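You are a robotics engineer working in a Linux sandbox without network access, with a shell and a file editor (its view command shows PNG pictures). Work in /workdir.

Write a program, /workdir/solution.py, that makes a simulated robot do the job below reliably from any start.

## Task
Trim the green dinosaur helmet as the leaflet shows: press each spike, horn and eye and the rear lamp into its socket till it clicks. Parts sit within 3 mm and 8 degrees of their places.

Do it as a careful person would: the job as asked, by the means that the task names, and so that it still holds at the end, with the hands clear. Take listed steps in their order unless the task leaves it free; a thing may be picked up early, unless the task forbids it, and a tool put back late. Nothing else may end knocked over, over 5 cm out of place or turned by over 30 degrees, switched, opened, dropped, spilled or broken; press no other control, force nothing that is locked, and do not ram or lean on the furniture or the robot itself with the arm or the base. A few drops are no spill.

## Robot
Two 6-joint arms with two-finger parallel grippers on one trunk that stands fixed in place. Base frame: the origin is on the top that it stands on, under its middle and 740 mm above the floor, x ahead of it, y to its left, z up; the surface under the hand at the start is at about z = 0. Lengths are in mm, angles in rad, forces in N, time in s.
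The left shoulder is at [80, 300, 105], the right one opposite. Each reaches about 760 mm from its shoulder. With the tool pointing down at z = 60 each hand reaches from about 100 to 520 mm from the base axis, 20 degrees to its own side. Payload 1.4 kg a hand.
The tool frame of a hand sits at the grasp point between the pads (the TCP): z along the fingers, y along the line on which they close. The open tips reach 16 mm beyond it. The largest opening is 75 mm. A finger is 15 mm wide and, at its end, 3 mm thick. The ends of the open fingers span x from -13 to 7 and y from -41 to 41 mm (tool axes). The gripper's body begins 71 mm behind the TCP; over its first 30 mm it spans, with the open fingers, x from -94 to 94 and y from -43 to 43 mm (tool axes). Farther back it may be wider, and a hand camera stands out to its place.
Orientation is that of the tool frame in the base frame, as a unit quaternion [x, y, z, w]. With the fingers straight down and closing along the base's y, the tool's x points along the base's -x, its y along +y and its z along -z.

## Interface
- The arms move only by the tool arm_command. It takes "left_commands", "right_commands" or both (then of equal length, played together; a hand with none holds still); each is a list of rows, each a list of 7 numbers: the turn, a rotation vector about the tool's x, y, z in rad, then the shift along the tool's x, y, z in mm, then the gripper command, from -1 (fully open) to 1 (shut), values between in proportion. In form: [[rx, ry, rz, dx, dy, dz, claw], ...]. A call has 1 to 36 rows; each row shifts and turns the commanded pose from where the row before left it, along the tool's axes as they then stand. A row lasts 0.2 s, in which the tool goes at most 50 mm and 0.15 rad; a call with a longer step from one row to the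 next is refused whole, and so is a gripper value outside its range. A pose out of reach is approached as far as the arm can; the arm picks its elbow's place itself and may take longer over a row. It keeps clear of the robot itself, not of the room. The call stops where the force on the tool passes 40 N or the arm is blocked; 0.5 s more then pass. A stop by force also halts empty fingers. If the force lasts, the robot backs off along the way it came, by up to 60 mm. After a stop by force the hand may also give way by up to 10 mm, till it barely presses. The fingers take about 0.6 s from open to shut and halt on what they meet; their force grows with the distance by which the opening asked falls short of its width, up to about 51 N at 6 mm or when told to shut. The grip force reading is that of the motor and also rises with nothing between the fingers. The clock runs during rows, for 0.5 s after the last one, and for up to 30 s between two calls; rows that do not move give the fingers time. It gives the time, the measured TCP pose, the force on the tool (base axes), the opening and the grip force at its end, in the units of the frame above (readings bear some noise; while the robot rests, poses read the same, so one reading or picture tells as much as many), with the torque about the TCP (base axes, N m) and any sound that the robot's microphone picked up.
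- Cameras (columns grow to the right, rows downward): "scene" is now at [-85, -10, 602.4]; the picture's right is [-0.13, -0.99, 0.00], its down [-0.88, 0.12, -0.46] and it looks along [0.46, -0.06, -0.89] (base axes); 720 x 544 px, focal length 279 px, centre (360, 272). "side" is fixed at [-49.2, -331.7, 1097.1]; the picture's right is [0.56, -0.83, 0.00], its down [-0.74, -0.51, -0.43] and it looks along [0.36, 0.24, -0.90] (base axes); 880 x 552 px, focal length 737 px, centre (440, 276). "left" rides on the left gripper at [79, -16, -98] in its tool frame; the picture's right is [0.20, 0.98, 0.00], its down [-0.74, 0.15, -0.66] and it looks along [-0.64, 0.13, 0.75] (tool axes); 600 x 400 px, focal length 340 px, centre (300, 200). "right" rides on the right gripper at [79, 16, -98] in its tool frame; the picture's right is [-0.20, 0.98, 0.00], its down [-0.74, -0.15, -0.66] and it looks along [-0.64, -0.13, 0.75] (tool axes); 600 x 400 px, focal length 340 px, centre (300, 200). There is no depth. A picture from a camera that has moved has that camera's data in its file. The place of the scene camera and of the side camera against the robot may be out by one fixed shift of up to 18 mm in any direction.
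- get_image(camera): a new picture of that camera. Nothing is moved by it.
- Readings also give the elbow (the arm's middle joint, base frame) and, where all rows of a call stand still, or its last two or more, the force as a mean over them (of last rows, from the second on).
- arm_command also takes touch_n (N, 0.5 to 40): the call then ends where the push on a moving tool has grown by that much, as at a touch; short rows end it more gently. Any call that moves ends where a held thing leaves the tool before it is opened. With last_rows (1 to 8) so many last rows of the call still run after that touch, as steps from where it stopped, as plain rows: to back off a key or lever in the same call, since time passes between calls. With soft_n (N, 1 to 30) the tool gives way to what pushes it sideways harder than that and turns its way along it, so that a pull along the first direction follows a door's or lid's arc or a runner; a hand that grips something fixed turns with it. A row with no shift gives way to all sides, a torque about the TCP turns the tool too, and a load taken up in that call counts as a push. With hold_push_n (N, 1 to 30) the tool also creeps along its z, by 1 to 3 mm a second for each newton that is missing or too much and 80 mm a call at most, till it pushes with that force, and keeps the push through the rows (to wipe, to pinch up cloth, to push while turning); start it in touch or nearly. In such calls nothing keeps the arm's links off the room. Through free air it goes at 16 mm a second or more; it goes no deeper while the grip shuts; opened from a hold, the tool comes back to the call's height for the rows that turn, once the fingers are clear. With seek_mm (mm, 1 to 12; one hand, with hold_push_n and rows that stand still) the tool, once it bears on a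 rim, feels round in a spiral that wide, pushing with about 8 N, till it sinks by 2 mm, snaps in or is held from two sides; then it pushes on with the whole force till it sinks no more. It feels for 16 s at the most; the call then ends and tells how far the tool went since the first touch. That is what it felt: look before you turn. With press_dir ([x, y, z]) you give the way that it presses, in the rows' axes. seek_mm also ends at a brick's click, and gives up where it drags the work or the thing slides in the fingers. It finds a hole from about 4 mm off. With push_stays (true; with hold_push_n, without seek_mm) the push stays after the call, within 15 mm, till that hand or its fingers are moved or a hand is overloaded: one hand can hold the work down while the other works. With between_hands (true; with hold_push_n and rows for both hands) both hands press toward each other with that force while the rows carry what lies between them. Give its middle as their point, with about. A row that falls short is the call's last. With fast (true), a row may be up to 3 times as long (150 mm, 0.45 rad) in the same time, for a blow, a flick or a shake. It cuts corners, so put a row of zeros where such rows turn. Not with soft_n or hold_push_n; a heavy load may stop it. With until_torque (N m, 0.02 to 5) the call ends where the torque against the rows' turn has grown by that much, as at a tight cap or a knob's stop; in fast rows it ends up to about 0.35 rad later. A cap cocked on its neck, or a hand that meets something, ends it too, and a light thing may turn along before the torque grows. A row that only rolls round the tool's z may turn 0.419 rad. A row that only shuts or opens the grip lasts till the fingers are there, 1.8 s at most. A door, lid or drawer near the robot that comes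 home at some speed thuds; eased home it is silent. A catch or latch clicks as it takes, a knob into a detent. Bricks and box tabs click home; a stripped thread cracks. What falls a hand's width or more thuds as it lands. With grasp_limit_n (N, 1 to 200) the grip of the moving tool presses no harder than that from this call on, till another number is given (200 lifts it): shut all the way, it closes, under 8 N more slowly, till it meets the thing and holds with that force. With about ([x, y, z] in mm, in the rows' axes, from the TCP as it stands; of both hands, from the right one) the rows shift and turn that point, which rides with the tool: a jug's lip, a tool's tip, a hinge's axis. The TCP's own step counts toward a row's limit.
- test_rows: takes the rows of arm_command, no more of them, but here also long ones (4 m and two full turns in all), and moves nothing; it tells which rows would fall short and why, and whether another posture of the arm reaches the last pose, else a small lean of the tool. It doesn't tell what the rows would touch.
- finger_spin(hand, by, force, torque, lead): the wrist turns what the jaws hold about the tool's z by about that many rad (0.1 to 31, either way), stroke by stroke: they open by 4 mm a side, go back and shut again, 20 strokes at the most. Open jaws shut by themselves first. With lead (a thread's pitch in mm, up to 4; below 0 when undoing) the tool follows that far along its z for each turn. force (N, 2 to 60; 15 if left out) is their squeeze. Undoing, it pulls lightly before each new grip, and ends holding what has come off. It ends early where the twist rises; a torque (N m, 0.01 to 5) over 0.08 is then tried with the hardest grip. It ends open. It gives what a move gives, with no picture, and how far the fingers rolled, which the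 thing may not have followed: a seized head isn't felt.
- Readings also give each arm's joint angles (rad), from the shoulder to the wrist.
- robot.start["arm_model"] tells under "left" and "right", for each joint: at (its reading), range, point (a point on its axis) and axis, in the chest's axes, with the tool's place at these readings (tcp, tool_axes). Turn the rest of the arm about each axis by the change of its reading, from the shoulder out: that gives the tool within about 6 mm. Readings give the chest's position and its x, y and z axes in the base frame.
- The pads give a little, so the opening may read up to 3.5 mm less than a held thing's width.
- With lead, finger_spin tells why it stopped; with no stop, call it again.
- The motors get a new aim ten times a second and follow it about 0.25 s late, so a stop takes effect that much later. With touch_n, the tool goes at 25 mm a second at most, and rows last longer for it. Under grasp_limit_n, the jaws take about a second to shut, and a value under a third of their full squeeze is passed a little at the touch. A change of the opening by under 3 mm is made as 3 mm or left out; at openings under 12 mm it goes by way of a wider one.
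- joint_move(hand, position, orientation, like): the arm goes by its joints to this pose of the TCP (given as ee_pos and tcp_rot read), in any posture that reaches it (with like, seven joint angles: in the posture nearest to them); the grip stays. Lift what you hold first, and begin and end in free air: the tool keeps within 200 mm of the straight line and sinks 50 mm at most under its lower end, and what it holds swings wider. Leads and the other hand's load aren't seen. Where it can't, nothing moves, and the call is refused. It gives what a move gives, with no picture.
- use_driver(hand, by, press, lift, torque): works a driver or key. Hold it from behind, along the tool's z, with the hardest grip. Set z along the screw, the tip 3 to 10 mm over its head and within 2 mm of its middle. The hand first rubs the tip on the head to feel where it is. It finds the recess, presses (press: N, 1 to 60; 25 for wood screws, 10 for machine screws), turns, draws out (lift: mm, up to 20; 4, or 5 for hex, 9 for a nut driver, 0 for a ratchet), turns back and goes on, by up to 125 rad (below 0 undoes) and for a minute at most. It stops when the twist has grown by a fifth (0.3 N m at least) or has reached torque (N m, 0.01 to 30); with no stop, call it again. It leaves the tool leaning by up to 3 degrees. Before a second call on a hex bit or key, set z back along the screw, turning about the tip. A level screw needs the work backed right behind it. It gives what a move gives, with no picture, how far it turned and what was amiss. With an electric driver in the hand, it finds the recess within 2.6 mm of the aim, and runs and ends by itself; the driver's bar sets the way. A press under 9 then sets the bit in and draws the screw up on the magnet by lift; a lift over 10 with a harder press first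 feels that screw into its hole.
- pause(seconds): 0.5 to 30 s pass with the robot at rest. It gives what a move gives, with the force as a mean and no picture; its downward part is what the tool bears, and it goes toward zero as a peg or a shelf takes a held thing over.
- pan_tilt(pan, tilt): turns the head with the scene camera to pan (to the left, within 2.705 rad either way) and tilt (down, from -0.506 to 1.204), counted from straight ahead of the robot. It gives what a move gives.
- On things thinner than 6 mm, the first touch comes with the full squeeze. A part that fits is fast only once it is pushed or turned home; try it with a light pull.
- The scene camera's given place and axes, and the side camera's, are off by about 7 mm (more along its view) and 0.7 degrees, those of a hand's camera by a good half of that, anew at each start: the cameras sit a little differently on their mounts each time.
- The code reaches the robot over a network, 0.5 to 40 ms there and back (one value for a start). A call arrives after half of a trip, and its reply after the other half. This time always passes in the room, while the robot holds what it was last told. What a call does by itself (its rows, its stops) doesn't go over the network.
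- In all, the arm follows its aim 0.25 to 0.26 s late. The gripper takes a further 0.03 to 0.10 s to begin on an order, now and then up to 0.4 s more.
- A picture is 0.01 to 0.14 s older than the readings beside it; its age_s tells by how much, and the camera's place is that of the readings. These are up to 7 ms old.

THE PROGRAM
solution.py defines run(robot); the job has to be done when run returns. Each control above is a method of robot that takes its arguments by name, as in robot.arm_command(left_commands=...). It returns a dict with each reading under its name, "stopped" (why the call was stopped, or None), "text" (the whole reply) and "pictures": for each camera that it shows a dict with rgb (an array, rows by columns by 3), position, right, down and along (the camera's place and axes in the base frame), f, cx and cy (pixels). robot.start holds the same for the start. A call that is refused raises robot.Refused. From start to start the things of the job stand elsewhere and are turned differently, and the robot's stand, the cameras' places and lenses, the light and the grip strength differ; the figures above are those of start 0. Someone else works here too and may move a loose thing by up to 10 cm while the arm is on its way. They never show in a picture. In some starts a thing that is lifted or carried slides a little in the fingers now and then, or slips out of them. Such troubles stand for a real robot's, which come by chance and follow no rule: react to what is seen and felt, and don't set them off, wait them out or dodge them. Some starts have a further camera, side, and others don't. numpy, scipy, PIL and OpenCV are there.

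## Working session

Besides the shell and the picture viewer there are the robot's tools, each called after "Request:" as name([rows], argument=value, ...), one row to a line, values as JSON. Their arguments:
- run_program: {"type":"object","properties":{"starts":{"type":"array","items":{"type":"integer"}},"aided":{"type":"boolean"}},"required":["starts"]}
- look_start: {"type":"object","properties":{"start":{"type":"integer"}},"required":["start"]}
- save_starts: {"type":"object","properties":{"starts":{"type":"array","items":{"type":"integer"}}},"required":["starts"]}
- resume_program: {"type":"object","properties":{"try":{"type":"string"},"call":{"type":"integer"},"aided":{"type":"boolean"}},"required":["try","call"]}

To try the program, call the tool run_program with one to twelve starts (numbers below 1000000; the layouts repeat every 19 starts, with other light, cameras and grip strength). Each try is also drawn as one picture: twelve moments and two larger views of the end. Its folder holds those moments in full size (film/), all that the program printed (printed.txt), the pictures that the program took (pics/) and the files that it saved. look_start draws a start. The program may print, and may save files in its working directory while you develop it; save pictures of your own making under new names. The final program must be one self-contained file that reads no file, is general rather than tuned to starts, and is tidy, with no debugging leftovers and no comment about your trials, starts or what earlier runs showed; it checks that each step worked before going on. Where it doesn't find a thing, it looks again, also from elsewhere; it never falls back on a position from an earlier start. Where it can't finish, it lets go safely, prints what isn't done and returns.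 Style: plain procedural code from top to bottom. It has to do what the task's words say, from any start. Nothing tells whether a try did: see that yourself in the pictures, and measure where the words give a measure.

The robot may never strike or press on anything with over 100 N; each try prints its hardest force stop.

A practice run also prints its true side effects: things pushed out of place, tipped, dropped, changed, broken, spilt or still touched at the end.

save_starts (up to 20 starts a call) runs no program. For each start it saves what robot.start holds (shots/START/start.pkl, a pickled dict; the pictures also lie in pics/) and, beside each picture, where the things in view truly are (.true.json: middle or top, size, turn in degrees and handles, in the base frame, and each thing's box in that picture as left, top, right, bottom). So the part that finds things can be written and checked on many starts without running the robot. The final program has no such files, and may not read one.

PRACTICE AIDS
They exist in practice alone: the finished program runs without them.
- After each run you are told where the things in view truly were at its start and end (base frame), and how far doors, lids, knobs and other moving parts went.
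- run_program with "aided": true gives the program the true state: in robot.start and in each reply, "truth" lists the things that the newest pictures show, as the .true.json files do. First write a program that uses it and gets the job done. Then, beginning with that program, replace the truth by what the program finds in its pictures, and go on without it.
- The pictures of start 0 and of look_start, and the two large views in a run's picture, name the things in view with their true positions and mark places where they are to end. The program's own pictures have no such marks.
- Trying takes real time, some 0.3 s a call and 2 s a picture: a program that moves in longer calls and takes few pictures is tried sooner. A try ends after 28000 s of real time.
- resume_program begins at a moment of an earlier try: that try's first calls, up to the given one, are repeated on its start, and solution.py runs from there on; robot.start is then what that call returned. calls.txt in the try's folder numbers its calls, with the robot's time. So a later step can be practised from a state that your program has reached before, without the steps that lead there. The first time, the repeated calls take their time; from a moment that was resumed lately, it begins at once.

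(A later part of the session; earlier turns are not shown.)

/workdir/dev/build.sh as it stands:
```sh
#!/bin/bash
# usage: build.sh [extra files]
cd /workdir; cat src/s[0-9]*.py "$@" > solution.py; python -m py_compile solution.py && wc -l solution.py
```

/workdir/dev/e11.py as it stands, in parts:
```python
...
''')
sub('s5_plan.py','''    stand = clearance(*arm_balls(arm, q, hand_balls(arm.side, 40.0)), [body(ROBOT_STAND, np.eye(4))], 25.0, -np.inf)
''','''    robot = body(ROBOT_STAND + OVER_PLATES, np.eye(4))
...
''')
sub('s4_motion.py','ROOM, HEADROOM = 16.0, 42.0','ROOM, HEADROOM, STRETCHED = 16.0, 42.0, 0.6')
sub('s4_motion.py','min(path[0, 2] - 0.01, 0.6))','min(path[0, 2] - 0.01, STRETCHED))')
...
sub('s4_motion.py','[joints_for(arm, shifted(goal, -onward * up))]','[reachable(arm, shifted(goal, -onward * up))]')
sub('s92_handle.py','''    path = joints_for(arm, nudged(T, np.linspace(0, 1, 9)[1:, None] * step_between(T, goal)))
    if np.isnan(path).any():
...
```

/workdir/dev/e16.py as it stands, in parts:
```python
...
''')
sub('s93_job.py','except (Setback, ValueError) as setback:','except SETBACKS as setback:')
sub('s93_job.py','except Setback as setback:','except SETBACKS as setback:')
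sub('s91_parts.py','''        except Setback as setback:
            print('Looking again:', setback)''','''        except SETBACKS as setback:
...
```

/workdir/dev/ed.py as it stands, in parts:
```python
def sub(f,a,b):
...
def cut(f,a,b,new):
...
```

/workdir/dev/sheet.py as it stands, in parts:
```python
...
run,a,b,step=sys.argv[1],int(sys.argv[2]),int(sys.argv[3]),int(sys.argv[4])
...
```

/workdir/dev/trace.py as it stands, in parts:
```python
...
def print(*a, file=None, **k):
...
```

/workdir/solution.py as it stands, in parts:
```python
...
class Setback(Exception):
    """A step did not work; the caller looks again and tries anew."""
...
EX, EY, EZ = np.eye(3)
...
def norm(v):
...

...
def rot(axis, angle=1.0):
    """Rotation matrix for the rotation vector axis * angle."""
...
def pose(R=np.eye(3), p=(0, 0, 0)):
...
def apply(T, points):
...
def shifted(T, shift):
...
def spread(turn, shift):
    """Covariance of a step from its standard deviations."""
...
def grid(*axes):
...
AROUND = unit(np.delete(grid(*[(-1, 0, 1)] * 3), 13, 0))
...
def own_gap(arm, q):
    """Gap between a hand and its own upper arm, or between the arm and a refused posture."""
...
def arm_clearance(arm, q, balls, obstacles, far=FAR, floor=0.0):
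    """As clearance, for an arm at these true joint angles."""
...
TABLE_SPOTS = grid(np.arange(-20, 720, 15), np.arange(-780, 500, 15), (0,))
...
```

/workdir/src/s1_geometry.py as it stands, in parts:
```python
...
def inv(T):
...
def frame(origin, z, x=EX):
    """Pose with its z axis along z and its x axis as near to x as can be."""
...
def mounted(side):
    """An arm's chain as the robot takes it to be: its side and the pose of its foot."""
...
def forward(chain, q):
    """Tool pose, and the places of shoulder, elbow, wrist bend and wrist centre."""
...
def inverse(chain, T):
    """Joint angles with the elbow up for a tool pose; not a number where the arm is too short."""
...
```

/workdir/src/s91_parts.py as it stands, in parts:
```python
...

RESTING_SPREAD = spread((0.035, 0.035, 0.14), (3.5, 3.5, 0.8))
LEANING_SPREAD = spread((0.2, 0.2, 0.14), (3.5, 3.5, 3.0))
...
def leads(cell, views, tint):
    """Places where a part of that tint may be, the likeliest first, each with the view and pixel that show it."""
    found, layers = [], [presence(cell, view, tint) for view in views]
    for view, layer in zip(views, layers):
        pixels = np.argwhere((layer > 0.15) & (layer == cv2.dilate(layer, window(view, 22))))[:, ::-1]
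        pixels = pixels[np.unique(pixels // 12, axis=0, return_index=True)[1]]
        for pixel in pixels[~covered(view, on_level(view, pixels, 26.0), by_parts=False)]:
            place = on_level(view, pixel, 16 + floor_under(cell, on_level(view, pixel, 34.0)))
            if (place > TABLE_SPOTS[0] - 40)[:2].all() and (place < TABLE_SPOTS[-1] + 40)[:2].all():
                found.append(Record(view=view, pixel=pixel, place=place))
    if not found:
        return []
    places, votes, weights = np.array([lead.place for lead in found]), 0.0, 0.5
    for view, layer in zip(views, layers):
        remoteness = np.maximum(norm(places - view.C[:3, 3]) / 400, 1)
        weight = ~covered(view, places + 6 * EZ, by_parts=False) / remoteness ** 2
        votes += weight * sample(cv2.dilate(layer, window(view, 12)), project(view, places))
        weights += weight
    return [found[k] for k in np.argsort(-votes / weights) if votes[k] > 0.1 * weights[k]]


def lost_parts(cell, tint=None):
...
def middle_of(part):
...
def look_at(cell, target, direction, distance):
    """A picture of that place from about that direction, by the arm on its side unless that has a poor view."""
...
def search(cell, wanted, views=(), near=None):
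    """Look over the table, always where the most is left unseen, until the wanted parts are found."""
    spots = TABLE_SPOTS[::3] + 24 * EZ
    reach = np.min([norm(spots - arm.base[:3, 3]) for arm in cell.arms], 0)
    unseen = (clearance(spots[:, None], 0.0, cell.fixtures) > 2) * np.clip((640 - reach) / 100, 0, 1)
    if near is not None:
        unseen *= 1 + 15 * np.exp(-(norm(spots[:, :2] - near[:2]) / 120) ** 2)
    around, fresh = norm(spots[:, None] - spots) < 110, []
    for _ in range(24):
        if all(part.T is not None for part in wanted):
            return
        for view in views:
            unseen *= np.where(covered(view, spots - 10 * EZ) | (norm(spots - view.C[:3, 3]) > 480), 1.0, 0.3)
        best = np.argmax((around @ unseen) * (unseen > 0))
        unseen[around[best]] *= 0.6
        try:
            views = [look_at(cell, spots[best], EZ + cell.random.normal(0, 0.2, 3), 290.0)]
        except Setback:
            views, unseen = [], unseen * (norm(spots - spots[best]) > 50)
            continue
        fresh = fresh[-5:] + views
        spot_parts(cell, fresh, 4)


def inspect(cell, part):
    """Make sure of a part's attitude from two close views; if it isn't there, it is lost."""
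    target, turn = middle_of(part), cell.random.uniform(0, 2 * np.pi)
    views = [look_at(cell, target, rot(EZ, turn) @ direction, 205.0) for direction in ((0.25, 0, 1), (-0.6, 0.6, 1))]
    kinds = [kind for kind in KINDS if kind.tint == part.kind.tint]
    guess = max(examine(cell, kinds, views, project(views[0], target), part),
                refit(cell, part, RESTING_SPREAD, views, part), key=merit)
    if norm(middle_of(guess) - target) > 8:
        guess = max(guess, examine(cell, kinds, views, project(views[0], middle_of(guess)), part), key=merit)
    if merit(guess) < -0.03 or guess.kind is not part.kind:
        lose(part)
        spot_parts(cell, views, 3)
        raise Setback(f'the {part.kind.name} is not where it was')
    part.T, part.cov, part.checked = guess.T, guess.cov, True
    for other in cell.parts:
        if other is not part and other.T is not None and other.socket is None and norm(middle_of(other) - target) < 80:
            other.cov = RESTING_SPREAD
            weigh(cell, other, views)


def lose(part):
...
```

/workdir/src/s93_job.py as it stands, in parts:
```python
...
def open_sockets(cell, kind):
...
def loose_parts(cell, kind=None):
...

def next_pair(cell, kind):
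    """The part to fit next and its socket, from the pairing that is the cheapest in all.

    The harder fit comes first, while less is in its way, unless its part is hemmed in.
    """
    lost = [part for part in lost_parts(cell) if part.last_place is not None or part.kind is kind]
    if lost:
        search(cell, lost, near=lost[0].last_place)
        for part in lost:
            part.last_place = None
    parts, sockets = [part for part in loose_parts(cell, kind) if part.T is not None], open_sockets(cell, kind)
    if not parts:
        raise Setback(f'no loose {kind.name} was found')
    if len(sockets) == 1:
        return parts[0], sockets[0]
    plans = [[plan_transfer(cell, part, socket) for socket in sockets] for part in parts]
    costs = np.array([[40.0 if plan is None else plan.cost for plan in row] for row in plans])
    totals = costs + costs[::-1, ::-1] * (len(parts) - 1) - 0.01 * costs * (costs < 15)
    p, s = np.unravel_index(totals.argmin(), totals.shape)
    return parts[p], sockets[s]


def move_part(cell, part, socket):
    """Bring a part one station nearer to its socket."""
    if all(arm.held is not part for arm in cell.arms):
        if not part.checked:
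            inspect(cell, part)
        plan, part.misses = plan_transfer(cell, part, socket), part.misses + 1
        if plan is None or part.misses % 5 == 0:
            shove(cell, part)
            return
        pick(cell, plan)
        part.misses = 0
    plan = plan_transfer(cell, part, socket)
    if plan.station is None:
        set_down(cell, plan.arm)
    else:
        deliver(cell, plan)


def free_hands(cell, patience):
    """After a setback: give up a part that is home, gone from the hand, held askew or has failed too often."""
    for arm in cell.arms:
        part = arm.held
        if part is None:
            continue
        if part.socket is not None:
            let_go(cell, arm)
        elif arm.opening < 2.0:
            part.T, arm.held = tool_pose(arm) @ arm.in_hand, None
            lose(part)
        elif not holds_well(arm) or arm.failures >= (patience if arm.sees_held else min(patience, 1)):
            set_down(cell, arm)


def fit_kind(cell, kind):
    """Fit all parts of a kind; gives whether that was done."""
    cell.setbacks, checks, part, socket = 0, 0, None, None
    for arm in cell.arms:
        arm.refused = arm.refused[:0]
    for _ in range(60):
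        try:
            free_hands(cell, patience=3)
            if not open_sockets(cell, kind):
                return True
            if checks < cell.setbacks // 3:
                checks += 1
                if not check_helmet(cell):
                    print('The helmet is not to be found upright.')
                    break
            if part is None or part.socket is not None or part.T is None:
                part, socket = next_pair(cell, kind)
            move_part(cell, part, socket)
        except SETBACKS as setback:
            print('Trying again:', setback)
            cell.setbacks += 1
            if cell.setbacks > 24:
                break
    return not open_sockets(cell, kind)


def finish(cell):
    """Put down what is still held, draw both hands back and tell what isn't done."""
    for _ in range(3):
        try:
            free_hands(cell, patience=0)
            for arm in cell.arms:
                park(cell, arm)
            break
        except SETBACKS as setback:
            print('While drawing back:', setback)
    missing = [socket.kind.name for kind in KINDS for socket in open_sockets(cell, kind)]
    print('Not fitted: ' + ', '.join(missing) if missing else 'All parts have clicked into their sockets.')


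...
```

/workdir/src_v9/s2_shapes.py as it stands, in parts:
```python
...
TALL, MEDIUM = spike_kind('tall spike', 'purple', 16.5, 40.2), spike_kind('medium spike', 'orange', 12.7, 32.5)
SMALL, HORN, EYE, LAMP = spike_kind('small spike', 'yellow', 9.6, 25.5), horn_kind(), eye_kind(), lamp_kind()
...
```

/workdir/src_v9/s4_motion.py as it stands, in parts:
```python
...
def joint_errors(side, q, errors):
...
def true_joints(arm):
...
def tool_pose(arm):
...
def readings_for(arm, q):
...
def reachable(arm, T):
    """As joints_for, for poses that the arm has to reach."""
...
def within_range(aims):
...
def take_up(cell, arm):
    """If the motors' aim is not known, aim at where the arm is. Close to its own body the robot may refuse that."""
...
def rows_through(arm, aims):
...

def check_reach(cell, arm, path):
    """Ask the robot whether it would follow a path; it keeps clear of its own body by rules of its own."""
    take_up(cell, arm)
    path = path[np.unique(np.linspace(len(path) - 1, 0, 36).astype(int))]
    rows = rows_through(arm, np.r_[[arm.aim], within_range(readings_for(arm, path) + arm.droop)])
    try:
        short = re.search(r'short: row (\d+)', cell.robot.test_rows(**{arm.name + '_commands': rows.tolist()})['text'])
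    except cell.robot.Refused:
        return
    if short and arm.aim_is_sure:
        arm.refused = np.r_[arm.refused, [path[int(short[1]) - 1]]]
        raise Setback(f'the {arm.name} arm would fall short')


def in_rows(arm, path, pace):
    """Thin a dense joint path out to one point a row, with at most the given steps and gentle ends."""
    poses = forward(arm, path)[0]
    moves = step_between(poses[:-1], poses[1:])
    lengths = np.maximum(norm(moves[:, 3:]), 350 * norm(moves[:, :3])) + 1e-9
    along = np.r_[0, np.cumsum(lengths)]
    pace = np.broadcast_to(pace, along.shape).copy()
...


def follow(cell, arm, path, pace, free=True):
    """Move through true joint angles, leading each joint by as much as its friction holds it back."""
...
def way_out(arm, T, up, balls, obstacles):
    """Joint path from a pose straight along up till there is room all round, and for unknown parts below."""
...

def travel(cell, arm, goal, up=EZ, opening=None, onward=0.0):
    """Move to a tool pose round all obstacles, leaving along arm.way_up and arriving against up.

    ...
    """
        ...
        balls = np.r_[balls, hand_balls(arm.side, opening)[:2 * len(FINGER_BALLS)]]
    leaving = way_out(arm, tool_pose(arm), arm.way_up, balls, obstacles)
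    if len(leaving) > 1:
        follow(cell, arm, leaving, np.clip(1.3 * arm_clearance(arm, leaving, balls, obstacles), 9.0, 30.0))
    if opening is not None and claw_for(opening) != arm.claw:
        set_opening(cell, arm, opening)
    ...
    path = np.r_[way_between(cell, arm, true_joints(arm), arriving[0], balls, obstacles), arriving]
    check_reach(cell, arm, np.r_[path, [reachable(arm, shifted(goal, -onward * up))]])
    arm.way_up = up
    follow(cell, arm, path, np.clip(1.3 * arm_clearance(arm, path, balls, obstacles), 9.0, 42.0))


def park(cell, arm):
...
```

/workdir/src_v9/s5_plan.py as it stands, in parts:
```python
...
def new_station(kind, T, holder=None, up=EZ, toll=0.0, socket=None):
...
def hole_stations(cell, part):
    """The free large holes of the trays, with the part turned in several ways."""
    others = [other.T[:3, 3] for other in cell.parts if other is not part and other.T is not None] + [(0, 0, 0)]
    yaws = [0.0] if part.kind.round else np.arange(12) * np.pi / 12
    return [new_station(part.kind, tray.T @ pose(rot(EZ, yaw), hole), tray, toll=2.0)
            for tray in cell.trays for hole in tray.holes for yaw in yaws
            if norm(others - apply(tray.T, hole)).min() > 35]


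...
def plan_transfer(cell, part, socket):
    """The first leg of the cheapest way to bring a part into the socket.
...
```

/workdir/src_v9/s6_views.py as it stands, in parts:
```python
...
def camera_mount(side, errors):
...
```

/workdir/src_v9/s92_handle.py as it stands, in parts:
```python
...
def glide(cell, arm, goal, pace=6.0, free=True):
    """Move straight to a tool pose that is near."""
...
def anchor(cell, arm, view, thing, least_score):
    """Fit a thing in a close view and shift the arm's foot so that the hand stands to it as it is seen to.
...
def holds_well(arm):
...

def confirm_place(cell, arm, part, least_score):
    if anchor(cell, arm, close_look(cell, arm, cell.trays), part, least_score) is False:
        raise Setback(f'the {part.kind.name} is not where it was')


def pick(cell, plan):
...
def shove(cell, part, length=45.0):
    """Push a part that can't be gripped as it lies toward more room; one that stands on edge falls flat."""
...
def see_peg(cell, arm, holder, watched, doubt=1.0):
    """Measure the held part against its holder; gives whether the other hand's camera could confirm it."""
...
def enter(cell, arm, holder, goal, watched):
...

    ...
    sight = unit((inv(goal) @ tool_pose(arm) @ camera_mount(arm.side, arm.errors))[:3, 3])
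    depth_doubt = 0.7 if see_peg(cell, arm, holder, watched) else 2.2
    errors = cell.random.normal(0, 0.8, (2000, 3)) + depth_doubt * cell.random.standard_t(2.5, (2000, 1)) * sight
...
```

View /workdir/v/a.jpg

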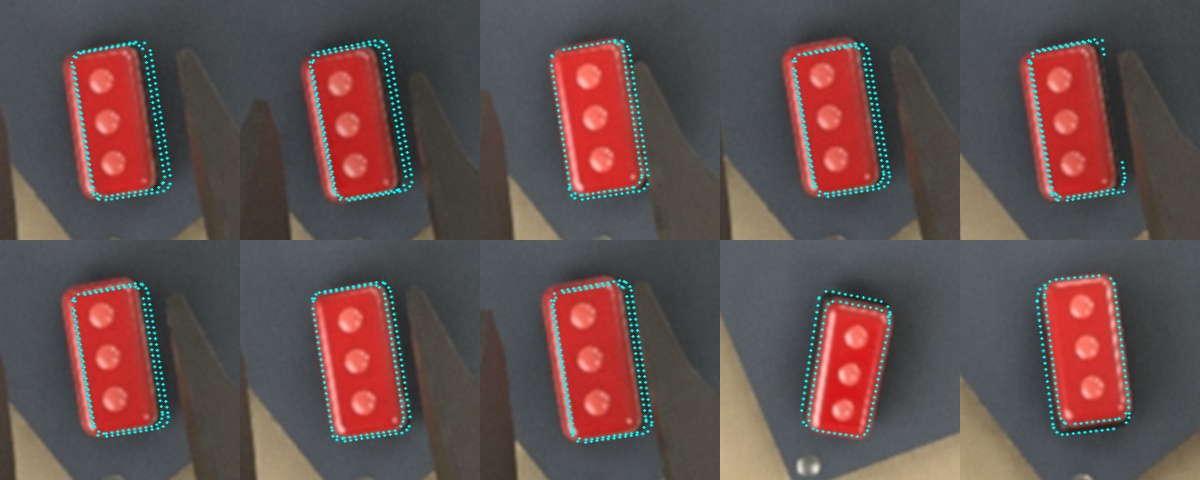

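```bash
cd /workdir/dev; cat > e1.py <<'EOF'
from ed import *
# way out when hemmed in by the robot's own body
cut('s4_motion.py','def check_reach(','def in_rows(','''def would_follow(cell, arm, path):
    """Ask the robot whether it would follow a path; it keeps clear of its own body by rules of its own."""
    take_up(cell, arm)
    path = path[np.unique(np.linspace(len(path) - 1, 0, 36).astype(int))]
    rows = rows_through(arm, np.r_[[arm.aim], within_range(readings_for(arm, path) + arm.droop)])
    try:
        short = re.search(r'short: row (\\d+)', cell.robot.test_rows(**{arm.name + '_commands': rows.tolist()})['text'])
    except cell.robot.Refused:
        return True
    if short and arm.aim_is_sure:
        arm.refused = np.r_[arm.refused, [path[int(short[1]) - 1]]]
        return False
    return True


''')
sub('s4_motion.py','''def travel(cell, arm, goal,''','''def leave(cell, arm, balls, obstacles):
    """Draw the hand back along arm.way_up or, where the robot's own body hems it in, on the freest slant."""
    T = tool_pose(arm)
    path = way_out(arm, T, arm.way_up, balls, obstacles)
    if own_gap(arm, true_joints(arm)) < 0:
        slants = [way_out(arm, T, way, balls, obstacles) for way in AROUND[AROUND[:, 2] >= 0]]
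        slants.sort(key=lambda slant: -own_gap(arm, slant[-1]))
        path = next((slant for slant in slants if would_follow(cell, arm, slant)), path)
    if len(path) > 1:
        follow(cell, arm, path, np.clip(1.3 * arm_clearance(arm, path, balls, obstacles), 9.0, 30.0))


def travel(cell, arm, goal,''')
sub('s4_motion.py','''    leaving = way_out(arm, tool_pose(arm), arm.way_up, balls, obstacles)
    if len(leaving) > 1:
        follow(cell, arm, leaving, np.clip(1.3 * arm_clearance(arm, leaving, balls, obstacles), 9.0, 30.0))
''','''    leave(cell, arm, balls, obstacles)
''')
sub('s4_motion.py','''    check_reach(cell, arm, np.r_[path, [reachable(arm, shifted(goal, -onward * up))]])
''','''    if not would_follow(cell, arm, np.r_[path, [reachable(arm, shifted(goal, -onward * up))]]):
        raise Setback(f'the {arm.name} arm would fall short')
''')
# wider search
sub('s91_parts.py','''RESTING_SPREAD = spread(''','''PART_SPOTS = grid(np.arange(-20, 730, 26), np.arange(-780, 610, 26), (0,))
RESTING_SPREAD = spread(''')
sub('s91_parts.py','(place > TABLE_SPOTS[0] - 40)[:2].all() and (place < TABLE_SPOTS[-1] + 40)[:2].all()','(place > PART_SPOTS[0] - 40)[:2].all() and (place < PART_SPOTS[-1] + 40)[:2].all()')
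sub('s91_parts.py','spots = TABLE_SPOTS[::3] + 24 * EZ','spots = PART_SPOTS + 24 * EZ')
sub('s91_parts.py','np.clip((640 - reach) / 100, 0, 1)','np.interp(reach, (540, 620, 720), (1, 0.3, 0))')
# a part that can't be looked at
sub('s91_parts.py','''    """Make sure of a part's attitude from two close views; if it isn't there, it is lost."""
    target, turn = middle_of(part), cell.random.uniform(0, 2 * np.pi)
    views = [look_at(cell, target, rot(EZ, turn) @ direction, 205.0) for direction in ((0.25, 0, 1), (-0.6, 0.6, 1))]
''','''    """Make sure of a part's attitude from two close views; if it isn't there or is never in sight, it is lost."""
    target, turn = middle_of(part), rot(EZ, cell.random.uniform(0, 2 * np.pi))
    try:
        views = [look_at(cell, target, turn @ direction, 205.0) for direction in ((0.25, 0, 1), (-0.6, 0.6, 1))]
    except Setback:
        part.misses += 1
        if part.misses % 4 == 0:
            lose(part)
        raise
''')
# leniency
sub('s92_handle.py','''def confirm_place(cell, arm, part, least_score):
    if anchor(''','''def confirm_place(cell, arm, part, least_score):
    """Make sure that the part is under the hand; one that is found there time and again may show less clearly."""
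    least_score -= 0.04 * np.clip(part.misses - 1, 0, 3)
    if anchor(''')
# varied tries at a hole
sub('s92_handle.py','depth_doubt = 0.7 if see_peg(cell, arm, holder, watched) else 2.2','depth_doubt = 0.7 if see_peg(cell, arm, holder, watched) and arm.failures < 2 else 2.2')
sub('s5_plan.py','''    """The free large holes of the trays, with the part turned in several ways."""''','''    """The free large holes of the trays, with the part turned in several ways; after setbacks the choice is varied."""''')
sub('s5_plan.py','''    return [new_station(part.kind, tray.T @ pose(rot(EZ, yaw), hole), tray, toll=2.0)
            for tray in cell.trays for hole in tray.holes for yaw in yaws
            if norm(others - apply(tray.T, hole)).min() > 35]
''','''    holes = [(tray, hole, 2.0 + cell.random.uniform(0, 0.7 * min(cell.setbacks, 3)))
             for tray in cell.trays for hole in tray.holes if norm(others - apply(tray.T, hole)).min() > 35]
    return [new_station(part.kind, tray.T @ pose(rot(EZ, yaw), hole), tray, toll=toll)
            for tray, hole, toll in holes for yaw in yaws]
''')
# making room
sub('s93_job.py','''def move_part(cell, part, socket):''','''def make_room(cell, part):
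    """Push a part that can't be gripped as it lies or, every other time, take away a neighbour that hems it in."""
    part.checked = False
    others = [other for other in loose_parts(cell) if other is not part and other.T is not None]
    gaps = [norm(middle_of(other) - middle_of(part)) for other in others]
    if part.misses % 2 == 0 and min(gaps, default=np.inf) < 70:
        part = others[np.argmin(gaps)]
        inspect(cell, part)
        plan = plan_transfer(cell, part, open_sockets(cell, part.kind)[0])
        if plan is not None:
            pick(cell, plan)
            return
    shove(cell, part)


def move_part(cell, part, socket):''')
sub('s93_job.py','''            shove(cell, part)
            return
        pick(cell, plan)''','''            make_room(cell, part)
            return
        pick(cell, plan)''')
sub('s93_job.py','''def free_hands(cell, patience):
    """After a setback: give up a part that is home, gone from the hand, held askew or has failed too often."""''','''def free_hands(cell, wanted=None):
    """Give up a part that is home, gone from the hand, not the wanted one, held askew or has failed too often."""''')
sub('s93_job.py','''        elif not holds_well(arm) or arm.failures >= (patience if arm.sees_held else min(patience, 1)):''','''        elif part is not wanted or not holds_well(arm) or arm.failures >= (3 if arm.sees_held else 1):''')
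sub('s93_job.py','free_hands(cell, patience=3)','free_hands(cell, part)')
sub('s93_job.py','free_hands(cell, patience=0)','free_hands(cell)')
sub('s93_job.py','''            if part is None or part.socket is not None or part.T is None:
''','''            if part is None or part.socket is not None or part.T is None or mislaid_parts(cell):
''')
sub('s93_job.py','''def next_pair(cell, kind):''','''def mislaid_parts(cell):
    """Lost parts that have not been looked for yet."""
    return [part for part in lost_parts(cell) if part.last_place is not None]


def next_pair(cell, kind):''')
sub('s93_job.py','''    lost = [part for part in lost_parts(cell) if part.last_place is not None or part.kind is kind]
''','''    lost = mislaid_parts(cell) + [part for part in lost_parts(cell) if part.kind is kind]
''')
EOF
python e1.py; cd ..; dev/build.sh; python dev/undef.py solution.py | grep -v "shadows\|{None}"; cat dev/trace.py
```

```text
2403 solution.py
undefined set()
unused {'run'}
long []


import pickle, time, sys, traceback, os
np.set_printoptions(precision=1, suppress=True, linewidth=220, floatmode='fixed')
G_ = globals(); TR = Record(now=0.0, n=0, sends=[], cell=None, truth={}, t0=time.time(), last=None, fit=None, calls=0)
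os.makedirs('ov', exist_ok=True); LOG = open('trace.txt', 'w')
def log(*a): print(f'{TR.now:5.0f} #{TR.calls}', *a, file=LOG, flush=True)
class Spy:
    def __init__(s, r): s.r = r; s.Refused = r.Refused; s.start = r.start
    def __getattr__(s, n):
        def f(**k):
            r = getattr(s.r, n)(**k); TR.calls += 1
            if 'time' in r: TR.now = r['time']; TR.last = r
            if r.get('truth'): TR.truth = r['truth']
            if 'heard' in r.get('text', ''): log('HEARD', [l for l in r['text'].split('\n') if 'heard' in l])
            if 'short: row' in r.get('text', ''): log('SHORT', r['text'][r['text'].rfind('(row'):][:80])
            if r.get('stopped'): log('STOP', r['stopped'])
            return r
        return f
def wrap(name):
    def deco(fn):
        old = G_[name]; G_[name] = lambda *a, **k: fn(old, *a, **k)
    return deco
def overlay(view, things, tag):
    im = np.ascontiguousarray(view.rgb).copy()
    for th, T in things:
        for u in project(view, outline(view, th, T, 4.0)[0]):
            cv2.circle(im, tuple((u * 16).astype(int)), 12, (0, 255, 255) if th.shape[0].paint in ('purple', 'black') else (255, 0, 255), -1, cv2.LINE_AA, 4)
    TR.n += 1; cv2.imwrite(f'ov/{TR.n:03d}_{tag}.jpg', im[:, :, ::-1], [1, 90]); return f'ov{TR.n}'
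def dstep(s): return f'{np.degrees(s[:3])}{s[3:]}'
def snap(cell, name):
    keep = cell.robot, [a.sights for a in cell.arms], [k.grips for k in KINDS]; cell.robot = None
    for k in KINDS: k.grips = None
    try: pickle.dump(cell, open(name + '.pkl', 'wb'))
    finally:
        cell.robot = keep[0]
        for k, g in zip(KINDS, keep[2]): k.grips = g
@wrap('fit')
def _(old, *a, **k):
    TR.fit = old(*a, **k); return TR.fit
@wrap('send')
def _(old, cell, arm, aims, **k):
    q0, a0 = arm.q, arm.aim
    try: old(cell, arm, aims, **k)
    finally: TR.sends.append((TR.calls, arm.name, sys._getframe(3).f_code.co_name, sys._getframe(2).f_code.co_name, q0, a0, np.array(aims), arm.q, TR.last[arm.name + '_contact_force'], TR.last[arm.name + '_moment']))
@wrap('survey')
def _(old, cell):
    TR.cell = cell; old(cell); snap(cell, 'survey'); log('SURVEY', [p.kind.name for p in lost_parts(cell)], [len(t.holes) for t in cell.trays])
@wrap('look_at')
def _(old, cell, target, d, dist):
    v = old(cell, target, d, dist)
    if dist > 250: log('search', target)
    return v
@wrap('inspect')
def _(old, cell, part, *a):
    T = part.T; old(cell, part, *a); log('inspect', part.kind.name, part.T[:3, 3], f'tilt {np.degrees(np.arccos(min(part.T[2, 2], 1))):.0f}', 'moved', (part.T - T)[:3, 3])
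@wrap('examine')
def _(old, cell, kinds, views, pixel, part=None):
    g = old(cell, kinds, views, pixel, part); log(' examine', g.kind.name, f'{g.score:.2f}', g.T[:3, 3], overlay(views[0], [(g, g.T)], 'exam')); return g
@wrap('anchor')
def _(old, cell, arm, view, thing, least):
    T0, P0 = view.hand.T, thing.T; ok = old(cell, arm, view, thing, least); f = TR.fit
    if f.count: log(' anchor', thing.shape[0].paint, f'{f.score:.2f}/{f.count}', 'hand', dstep(step_between(T0, view.hand.T)), 'thing', dstep(step_between(P0, thing.T)) if hasattr(thing, 'kind') else '', overlay(view, [(thing, thing.T)], 'part') if hasattr(thing, 'kind') or not ok else '')
    if f.count: view.anchored = thing
    return ok
@wrap('see_held')
def _(old, cell, arm, view):
    H = arm.in_hand
    try: old(cell, arm, view)
    finally: log(' held', f'{TR.fit.score:.2f}/{TR.fit.count} w{arm.opening:.1f}', 'change', dstep(step_between(H, arm.in_hand)), 'vs plan', dstep(step_between(inv(arm.held.kind.grips.T[arm.grip]), arm.in_hand)), overlay(view, [(t, t.T) for t in [arm.held] + ([view.anchored] if hasattr(view, 'anchored') else [])], 'held'))
def desc(p):
    g, st = p.part.kind.grips, p.station
    if st is None: return f"{p.part.kind.name} {p.arm.name} w{g.width[p.grip]:.0f} p{np.degrees(g.pitch[p.grip]):.0f} c{g.cost[p.grip]:.1f} ->X"
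    return f"{p.part.kind.name} {p.arm.name} w{g.width[p.grip]:.0f} p{np.degrees(g.pitch[p.grip]):.0f} c{g.cost[p.grip]:.1f} ->{'S' if st.socket else 'H' if st.holder else 'T'} {p.cost:.1f} {p.goal[:3, 3]}"
@wrap('pick')
def _(old, cell, plan):
    snap(cell, f'c{TR.calls}'); log('PICK', desc(plan)); old(cell, plan)
@wrap('deliver')
def _(old, cell, plan):
    snap(cell, f'c{TR.calls}'); log('DELIVER', desc(plan)); old(cell, plan)
@wrap('settle')
def _(old, cell, arm, goal):
    n = TR.calls; m = old(cell, arm, goal); TR.settled = goal; log(f'  settle {TR.calls - n} {m:.1f}'); return m
@wrap('see_landing')
def _(old, cell, arm, holder, goal, watched):
    r = peg_end(arm, goal); a = apply(inv(goal) @ TR.settled @ arm.in_hand, -PEG * EZ); l = old(cell, arm, holder, goal, watched)
    log('  TAP' if TR.tapped is not TR.settled else '  more', 'from', a, 'read', r, 'seen', l, 'W' if TR.confirmed else '-'); TR.tapped = TR.settled; return l
TR.tapped = None
@wrap('watch_pose')
def _(old, cell, arm, goal):
    w, c = old(cell, arm, goal); log('  watch', f'{c:.1f}'); return w, c
@wrap('see_peg')
def _(old, cell, arm, holder, watched, doubt=1.0):
    ad, ft = G_['adopt'], G_['fit']; got = []
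    def fit_(view, thing, *a):
        f = ft(view, thing, *a)
        if thing is arm.held and a[-1] == 700: got.append((view, thing.T, f))
        return f
    G_['fit'] = fit_
    try: TR.confirmed = old(cell, arm, holder, watched, doubt)
    finally: G_['fit'] = ft
    for view, T, f in got: log(' second', f'{f.score:.2f}/{f.count}', dstep(step_between(T, f.T)), overlay(view, [(arm.held, f.T), (holder, holder.T)], 'second'))
    return TR.confirmed
@wrap('press')
def _(old, cell, arm, up, depth, force):
    if cell.clicked: return
    T = tool_pose(arm)
    try: old(cell, arm, up, depth, force)
    finally:
        F = np.array(TR.last[arm.name + '_contact_force']); d = step_between(T, tool_pose(arm))
        log('  push', f'F {F @ up:.1f} side {norm(F - up * (F @ up)):.1f} depth {d[3:] @ up:.1f} side {norm(np.cross(d[3:], up)):.1f} turn {np.degrees(norm(d[:3])):.1f} w{arm.opening:.1f}', 'CLICK' if cell.clicked else '')
@wrap('shove')
def _(old, cell, part):
    snap(cell, f'c{TR.calls}'); T = part.T; log('SHOVE', part.kind.name, T[:3, 3]); old(cell, part); log(' shoved to', part.T[:3, 3])
@wrap('set_down')
def _(old, cell, arm):
    log('SETDOWN'); old(cell, arm)
_Setback_init = Setback.__init__
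def _init(s, *a): Exception.__init__(s, *a); log('SETBACK', *a)
Setback.__init__ = _init
def print(*a, file=None, **k):
    import builtins
    if file is None: log('PRINT', *a)
    else: builtins.print(*a, file=file, **k)
_run = run
def run(robot):
    import builtins
    try: _run(Spy(robot))
    except Exception: log(traceback.format_exc()); builtins.print(traceback.format_exc().split('\n')[-2])
    finally:
        pickle.dump(TR.sends, open('sends.pkl', 'wb'))
        builtins.print('real', round(time.time() - TR.t0), 'sim', round(TR.now), 'clicked', sum(p.socket is not None for p in TR.cell.parts))
@wrap('check_helmet')
def _(old, cell):
    T = cell.helmet.T; ok = old(cell); log('CHECK', ok, f'{TR.fit.score:.2f}', dstep(step_between(T, cell.helmet.T))); return ok

@wrap('open_fingers')
def _(old, cell, arm):
    if arm.claw == 1.0: log('  OPEN', f'tip {tip_level(inv(arm.in_hand)):.1f}', 'clicked' if cell.clicked else '')
    old(cell, arm)
@wrap('draw_out')
def _(old, cell, arm, up):
    log('  DRAWOUT'); old(cell, arm, up)
```

```bash
cd /workdir; cat > dev/x1.py <<'EOF'

_plan = plan_transfer
def plan_transfer(cell, part, socket):
    if part.kind is HORN and all(a.held is not part for a in cell.arms) and any(o.kind is EYE and o.T is not None and norm(middle_of(o) - middle_of(part)) < 40 for o in cell.parts):
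        return None
    return _plan(cell, part, socket)
_fk = fit_kind
def fit_kind(cell, kind):
    if kind is TALL:
        arm = cell.arms[0]
        C = frame([119.9, 369.5, 174.4], [0.0439, -0.311, -0.9493], [-0.2531, 0.9159, -0.3118])
        Tr = C @ inv(camera_mount(1.0, np.zeros(24)))
        q = inverse(mounted(1.0), Tr); T = forward(arm, q + joint_errors(1.0, q, arm.errors))[0]
        try:
            travel(cell, arm, shifted(T, np.array([50.0, 30, 30])), opening=3.0)
            glide(cell, arm, T)
            for _ in range(3): glide(cell, arm, shifted(tool_pose(arm), 20 * EZ))
        except Setback as e: print('forced', e)
        for _ in range(4):
            try:
                park(cell, arm); print('parked', tool_pose(arm)[:3, 3]); break
            except Setback as e: print('park', e)
        return True
    if kind is HORN: return _fk(cell, kind)
    return True
EOF
dev/build.sh dev/trace.py dev/x1.py; cat runs/034_start210/printed.txt | uniq -c | head -20; grep -c get_image runs/034_start210/calls.txt; python dev/sheet.py 034_210 150 270 5
```

```text
2571 solution.py
      3 Trying again: the peg did not find its hole
      1 Trying again: the left arm was stopped: stopped in row 7 (left hand): the held thing left the tool; the commanded pose is now the measured one
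      1 Trying again: the left arm was stopped: stopped in row 1 (left hand): the held thing left the tool; the commanded pose is now the measured one
      1 Trying again: the fingers do not get down beside the horn
      1 Trying again: the horn is not where it was
      1 Trying again: no free way for the left arm
      1 Trying again: no free way for the right arm
      1 Trying again: the horn is not where it was
      2 Trying again: no loose horn was found
      1 Trying again: no free way for the left arm
      1 Trying again: no free way for the right arm
      1 Trying again: no free way for the left arm
      2 Trying again: no free way for the right arm
      1 Trying again: no free way for the left arm
     12 Trying again: no free way for the right arm
      1 Not fitted: horn, eye, eye, lamp
470
470 470
```

Request:
run_program(starts=[203])

```text
start 203: the program ran to its end; ended at 485 s after 269 calls; force stops 0; side effects: none; picture: runs/036_start203/film.png
truly, at the start (base frame, mm): small spike middle [190.0, 58.0, 6.0], turned 55.0 degrees; medium spike middle [472.0, -539.0, 6.0], turned -167.0 degrees; tall spike middle [408.0, 80.0, 33.0], turned -90.0 degrees; tall spike middle [333.0, -460.0, 33.0], turned -90.0 degrees; medium spike middle [206.0, 202.0, 6.0], turned 58.0 degrees; small spike middle [479.0, -427.0, 6.0], turned 8.0 degrees; dinosaur horn middle [392.0, 304.0, 9.0], turned -180.0 degrees; dinosaur horn middle [358.0, -267.0, 9.0], turned 122.0 degrees; dinosaur eye middle [461.0, 181.0, 16.0], turned -29.0 degrees; dinosaur eye middle [333.0, -255.0, 16.0], turned -99.0 degrees; rear lamp middle [121.0, 99.0, 15.0], turned 3.0 degrees; dinosaur helmet middle [370.0, -120.0, 78.0], turned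 -90.0 degrees; leaflet middle [651.0, -454.0, 133.0], turned -99.0 degrees
truly, at the end (base frame, mm): small spike middle [190.0, 58.0, 6.0], turned 55.0 degrees; medium spike middle [472.0, -539.0, 6.0], turned -167.0 degrees; tall spike middle [408.0, 80.0, 33.0], turned -90.0 degrees; tall spike middle [333.0, -460.0, 33.0], turned -90.0 degrees; medium spike middle [206.0, 202.0, 6.0], turned 58.0 degrees; small spike middle [479.0, -427.0, 6.0], turned 8.0 degrees; dinosaur horn middle [330.0, -64.0, 133.0], turned 110.0 degrees; dinosaur horn middle [330.0, -174.0, 133.0], turned 144.0 degrees; dinosaur eye middle [461.0, 181.0, 16.0], turned -29.0 degrees; dinosaur eye middle [159.0, -102.0, 13.0], turned 78.0 degrees; rear lamp middle [121.0, 99.0, 15.0], turned 3.0 degrees; leaflet middle [651.0, -454.0, 133.0], turned -99.0 degrees
real 664 sim 485 clicked 2
```

```bash
cd /workdir; cp good_v9.py solution.py; grep -v "anchor\| held\|  push\| second\|settle\| examine" runs/036_start203/trace.txt | cut -c1-190
```

```text
  135 #75 SURVEY [] [4, 3]
  174 #80 SETBACK the left arm fell short
  174 #80 PRINT forced the left arm fell short
  181 #85 PRINT parked [293.1 544.9 325.9]
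  198 #94 inspect horn [384.7 287.4   8.8] tilt 90 moved [-1.3 -2.0 -3.7]
  198 #94 PICK horn left w19 p65 c0.6 ->S 2.4 [327.5 -71.6 122.2]
  214 #105 DELIVER horn left w19 p65 c0.6 ->S 3.6 [327.5 -71.6 122.2]
  224 #109   watch 2.2
  240 #125   TAP from [0.0 0.0 4.0] read [ -1.7   1.3 -11.4] seen [  2.2   0.6 -10.6] -
  242 #128   more from [0.2 0.4 4.3] read [ -2.3  -0.9 -13.7] seen [ -0.2   0.2 -10.9] W
  245 #130 HEARD ['heard: snap']
  246 #131   OPEN tip 0.2 clicked
  269 #146 SETBACK the horn is not where it was
  269 #146 PRINT Trying again: the horn is not where it was
  287 #153 inspect horn [ 362.5 -258.8    9.3] tilt 89 moved [ 0.9 -0.6 -0.1]
  287 #153 SHOVE horn [ 362.5 -258.8    9.3]
  287 #153 SETBACK no way to grip or to push the horn
  287 #153 PRINT Trying again: no way to grip or to push the horn
  299 #159 inspect horn [ 361.4 -257.6    9.3] tilt 89 moved [-1.2  1.2  0.0]
  309 #165 inspect eye [ 325.7 -253.6   11.0] tilt 0 moved [ 0.5 -0.8  0.4]
  309 #165 PICK eye right w27 p30 c0.3 ->S 1.9 [278.1 -76.6  91.7]
  331 #176 SETDOWN
  340 #180   OPEN tip 1.3 clicked
  349 #188 search [ 136.0 -104.0   24.0]
  366 #195 inspect horn [ 362.4 -259.5    9.4] tilt 89 moved [ 0.4 -0.7 -0.0]
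  366 #195 PICK horn right w19 p290 c0.0 ->T 12.0 [ 231.7 -553.2    9.4]
  395 #206 DELIVER horn right w19 p290 c0.0 ->T 7.7 [ 231.7 -553.2    9.4]
  413 #212   OPEN tip -56.8 clicked
  423 #223 inspect horn [ 232.7 -552.4   10.0] tilt 88 moved [ 0.1  2.1 -0.8]
  423 #223 PICK horn right w19 p50 c0.6 ->S 2.5 [ 326.9 -166.2  122.2]
  444 #236 DELIVER horn right w19 p50 c0.6 ->S 4.3 [ 326.9 -166.2  122.2]
  452 #240   watch 4.7
  466 #255   TAP from [-0.1  0.0  4.0] read [  0.5  -0.2 -11.2] seen [  1.4  -0.4 -10.9] -
  468 #258   more from [-0.8 -0.1  4.0] read [ -2.0   0.2 -14.0] seen [  2.1  -0.5 -11.3] -
  471 #260 HEARD ['heard: snap']
  472 #261   OPEN tip 0.7 clicked
  485 #269 PRINT Not fitted: tall spike, tall spike, medium spike, medium spike, small spike, small spike, eye, eye, lamp
```

View /workdir/v/a.jpg

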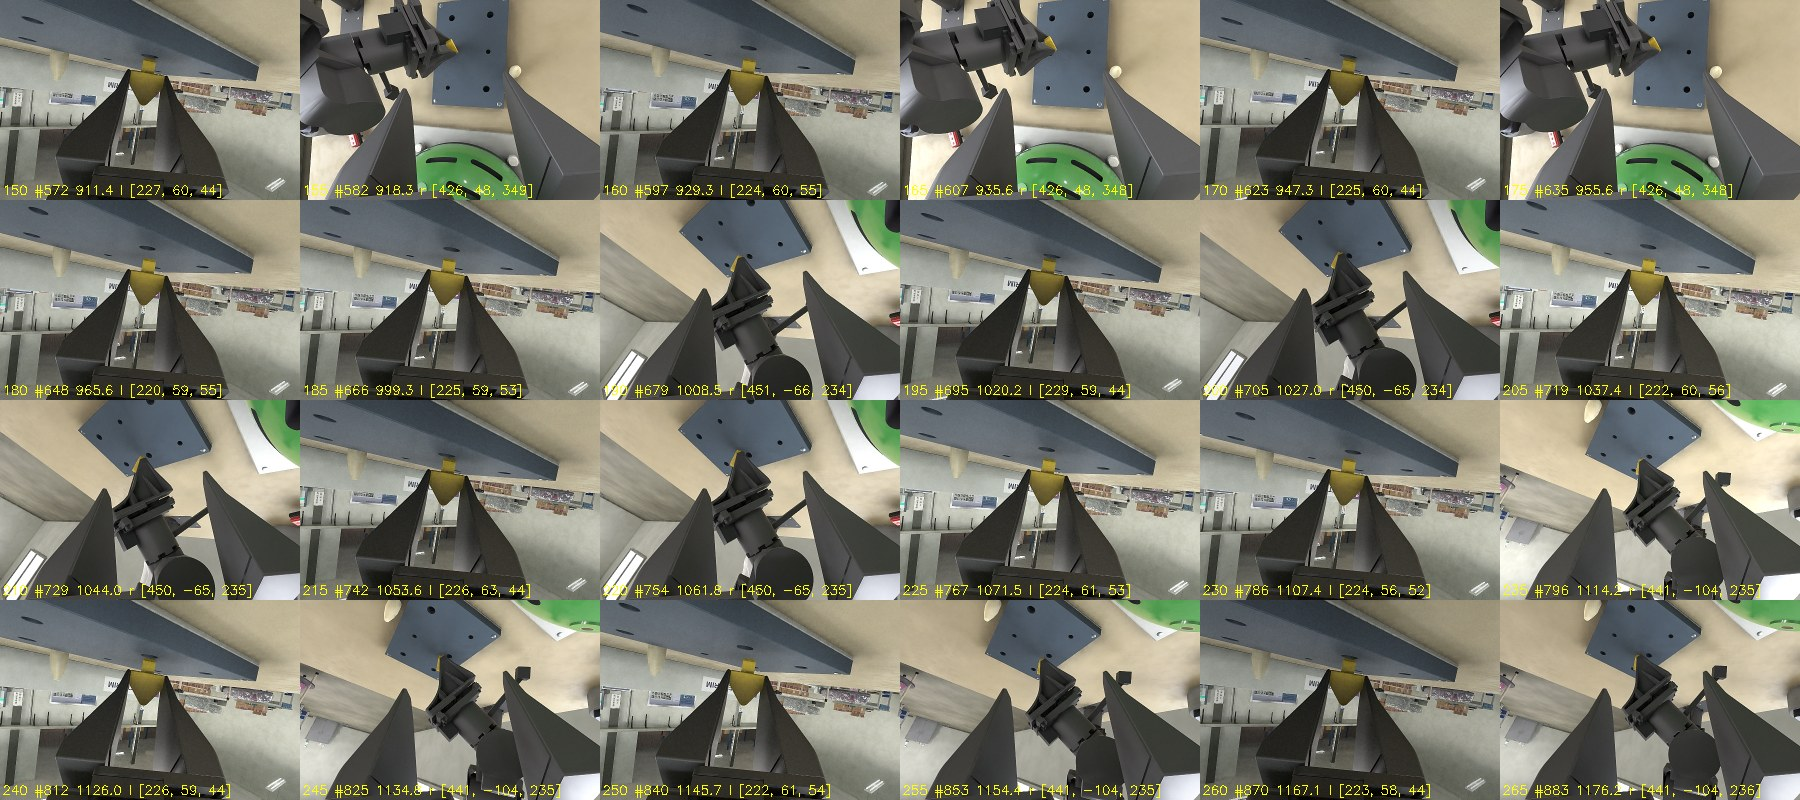

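```bash
cd /workdir; grep -n "def find_holes" -A22 src/s90_fixtures.py; grep -n "TRAY_HOLES\b" src/s2_shapes.py; grep -n "^TRAY" -A3 src/s2_shapes.py;  grep -n "^def tab" -A4 src/s2_shapes.py; python - <<'EOF'
import glob,cv2,numpy as np
d='/workdir/runs/034_start210'
files=sorted([f for f in glob.glob(d+'/pics/*.png') if not f.split('/')[-1].startswith('000')],key=lambda f:int(f.split('/')[-1].split('_')[0]))
ims=[]
for k in (143,144,146,150,153,155,157,162,170,172,174,176):
    im=cv2.imread(files[k]); im=im[0:240,180:460]; im=cv2.resize(im,None,fx=1.6,fy=1.6,interpolation=cv2.INTER_CUBIC); cv2.putText(im,str(k),(2,20),0,0.6,(0,255,255),1); ims.append(im)
cv2.imwrite('/workdir/v/a.jpg',np.vstack([np.hstack(ims[i:i+4]) for i in (0,4,8)]),[1,90])
EOF
```

```text
100:def find_holes(cell, tray, views):
101-    """Measure the dark spots of a tray; the large ones, and those in which a spike stands, take a spike's tab."""
102-    square, large, marks = grid(np.arange(-12, 13), np.arange(-12, 13), (0,)), [], []
103-    for hole in TRAY_HOLES:
104-        points = apply(tray.T, hole + square)
105-        shades = [sample(view.rgb, project(view, points))[:, 2] for view in views
106-                  if norm(points[0] - view.C[:3, 3]) < 520 and not covered(view, points[::52] + EZ).any()]
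107-        area = np.median([(shade < 0.62 * np.median(shade)).sum() for shade in shades]) if shades else 0
108-        taken = any(norm(part.T[:3, 3] - points.mean(0)) < 6 for part in cell.parts
109-                    if part.T is not None and not part.kind.round)
110-        if taken or 72 < area < 170:
111-            large.append(hole)
112-        if taken or 20 < area < 170:
113-            marks.append(mark(turned((6.0 if taken or area > 72 else 4.0, 0)) + hole, EZ, 'hole'))
114-    tray.holes, tray.shape = large, TRAY + marks
115-
116-
117-def raise_arms(cell):
118-    """Lift both hands straight up and draw them back, out of the way and out of the head's sight."""
119-    for arm in cell.arms:
120-        rise = joints_for(arm, shifted(tool_pose(arm), np.arange(10, 120, 10)[:, None] * EZ))
121-        rise = np.r_[[true_joints(arm)], rise[~np.isnan(rise).any(1)]]
122-        follow(cell, arm, np.r_[rise, joint_line(rise[-1], PARK)], 35.0)
182:TRAY_HOLES = grid((-37.5, 37.5), (-70, 0, 70), (TRAY_TOP,))
181:TRAY_TOP, TRAY_HALF = 18.0, (69.8, 104.7)
182:TRAY_HOLES = grid((-37.5, 37.5), (-70, 0, 70), (TRAY_TOP,))
183:TRAY = [solid(box((-69.8, -104.7, 0), (69.8, 104.7, TRAY_TOP)), 'blue')]
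184-LEAFLET_FACE, LEAFLET_HALF = pose(rot(EY, -1.095), (-28.5, 0, 133)), (149.5, 210.0)
185-LEAFLET = [solid(apply(LEAFLET_FACE, box((-149.5, -210, -3), (149.5, 210, 0))), 'paper'),
186-           solid([(x, y, z) for x, z in ((-85, 0), (45, 255), (97, 0)) for y in (-205, 205)])]
66:def tab(paint):
67-    return solid(stack((rounded(5.0, 1.8, 0.01), 0), (rounded(5.0, 1.8, 0.01), 1 - PEG),
68-                       (rounded(4.4, 1.2, 0.01), -PEG)), paint)
69-
70-
```

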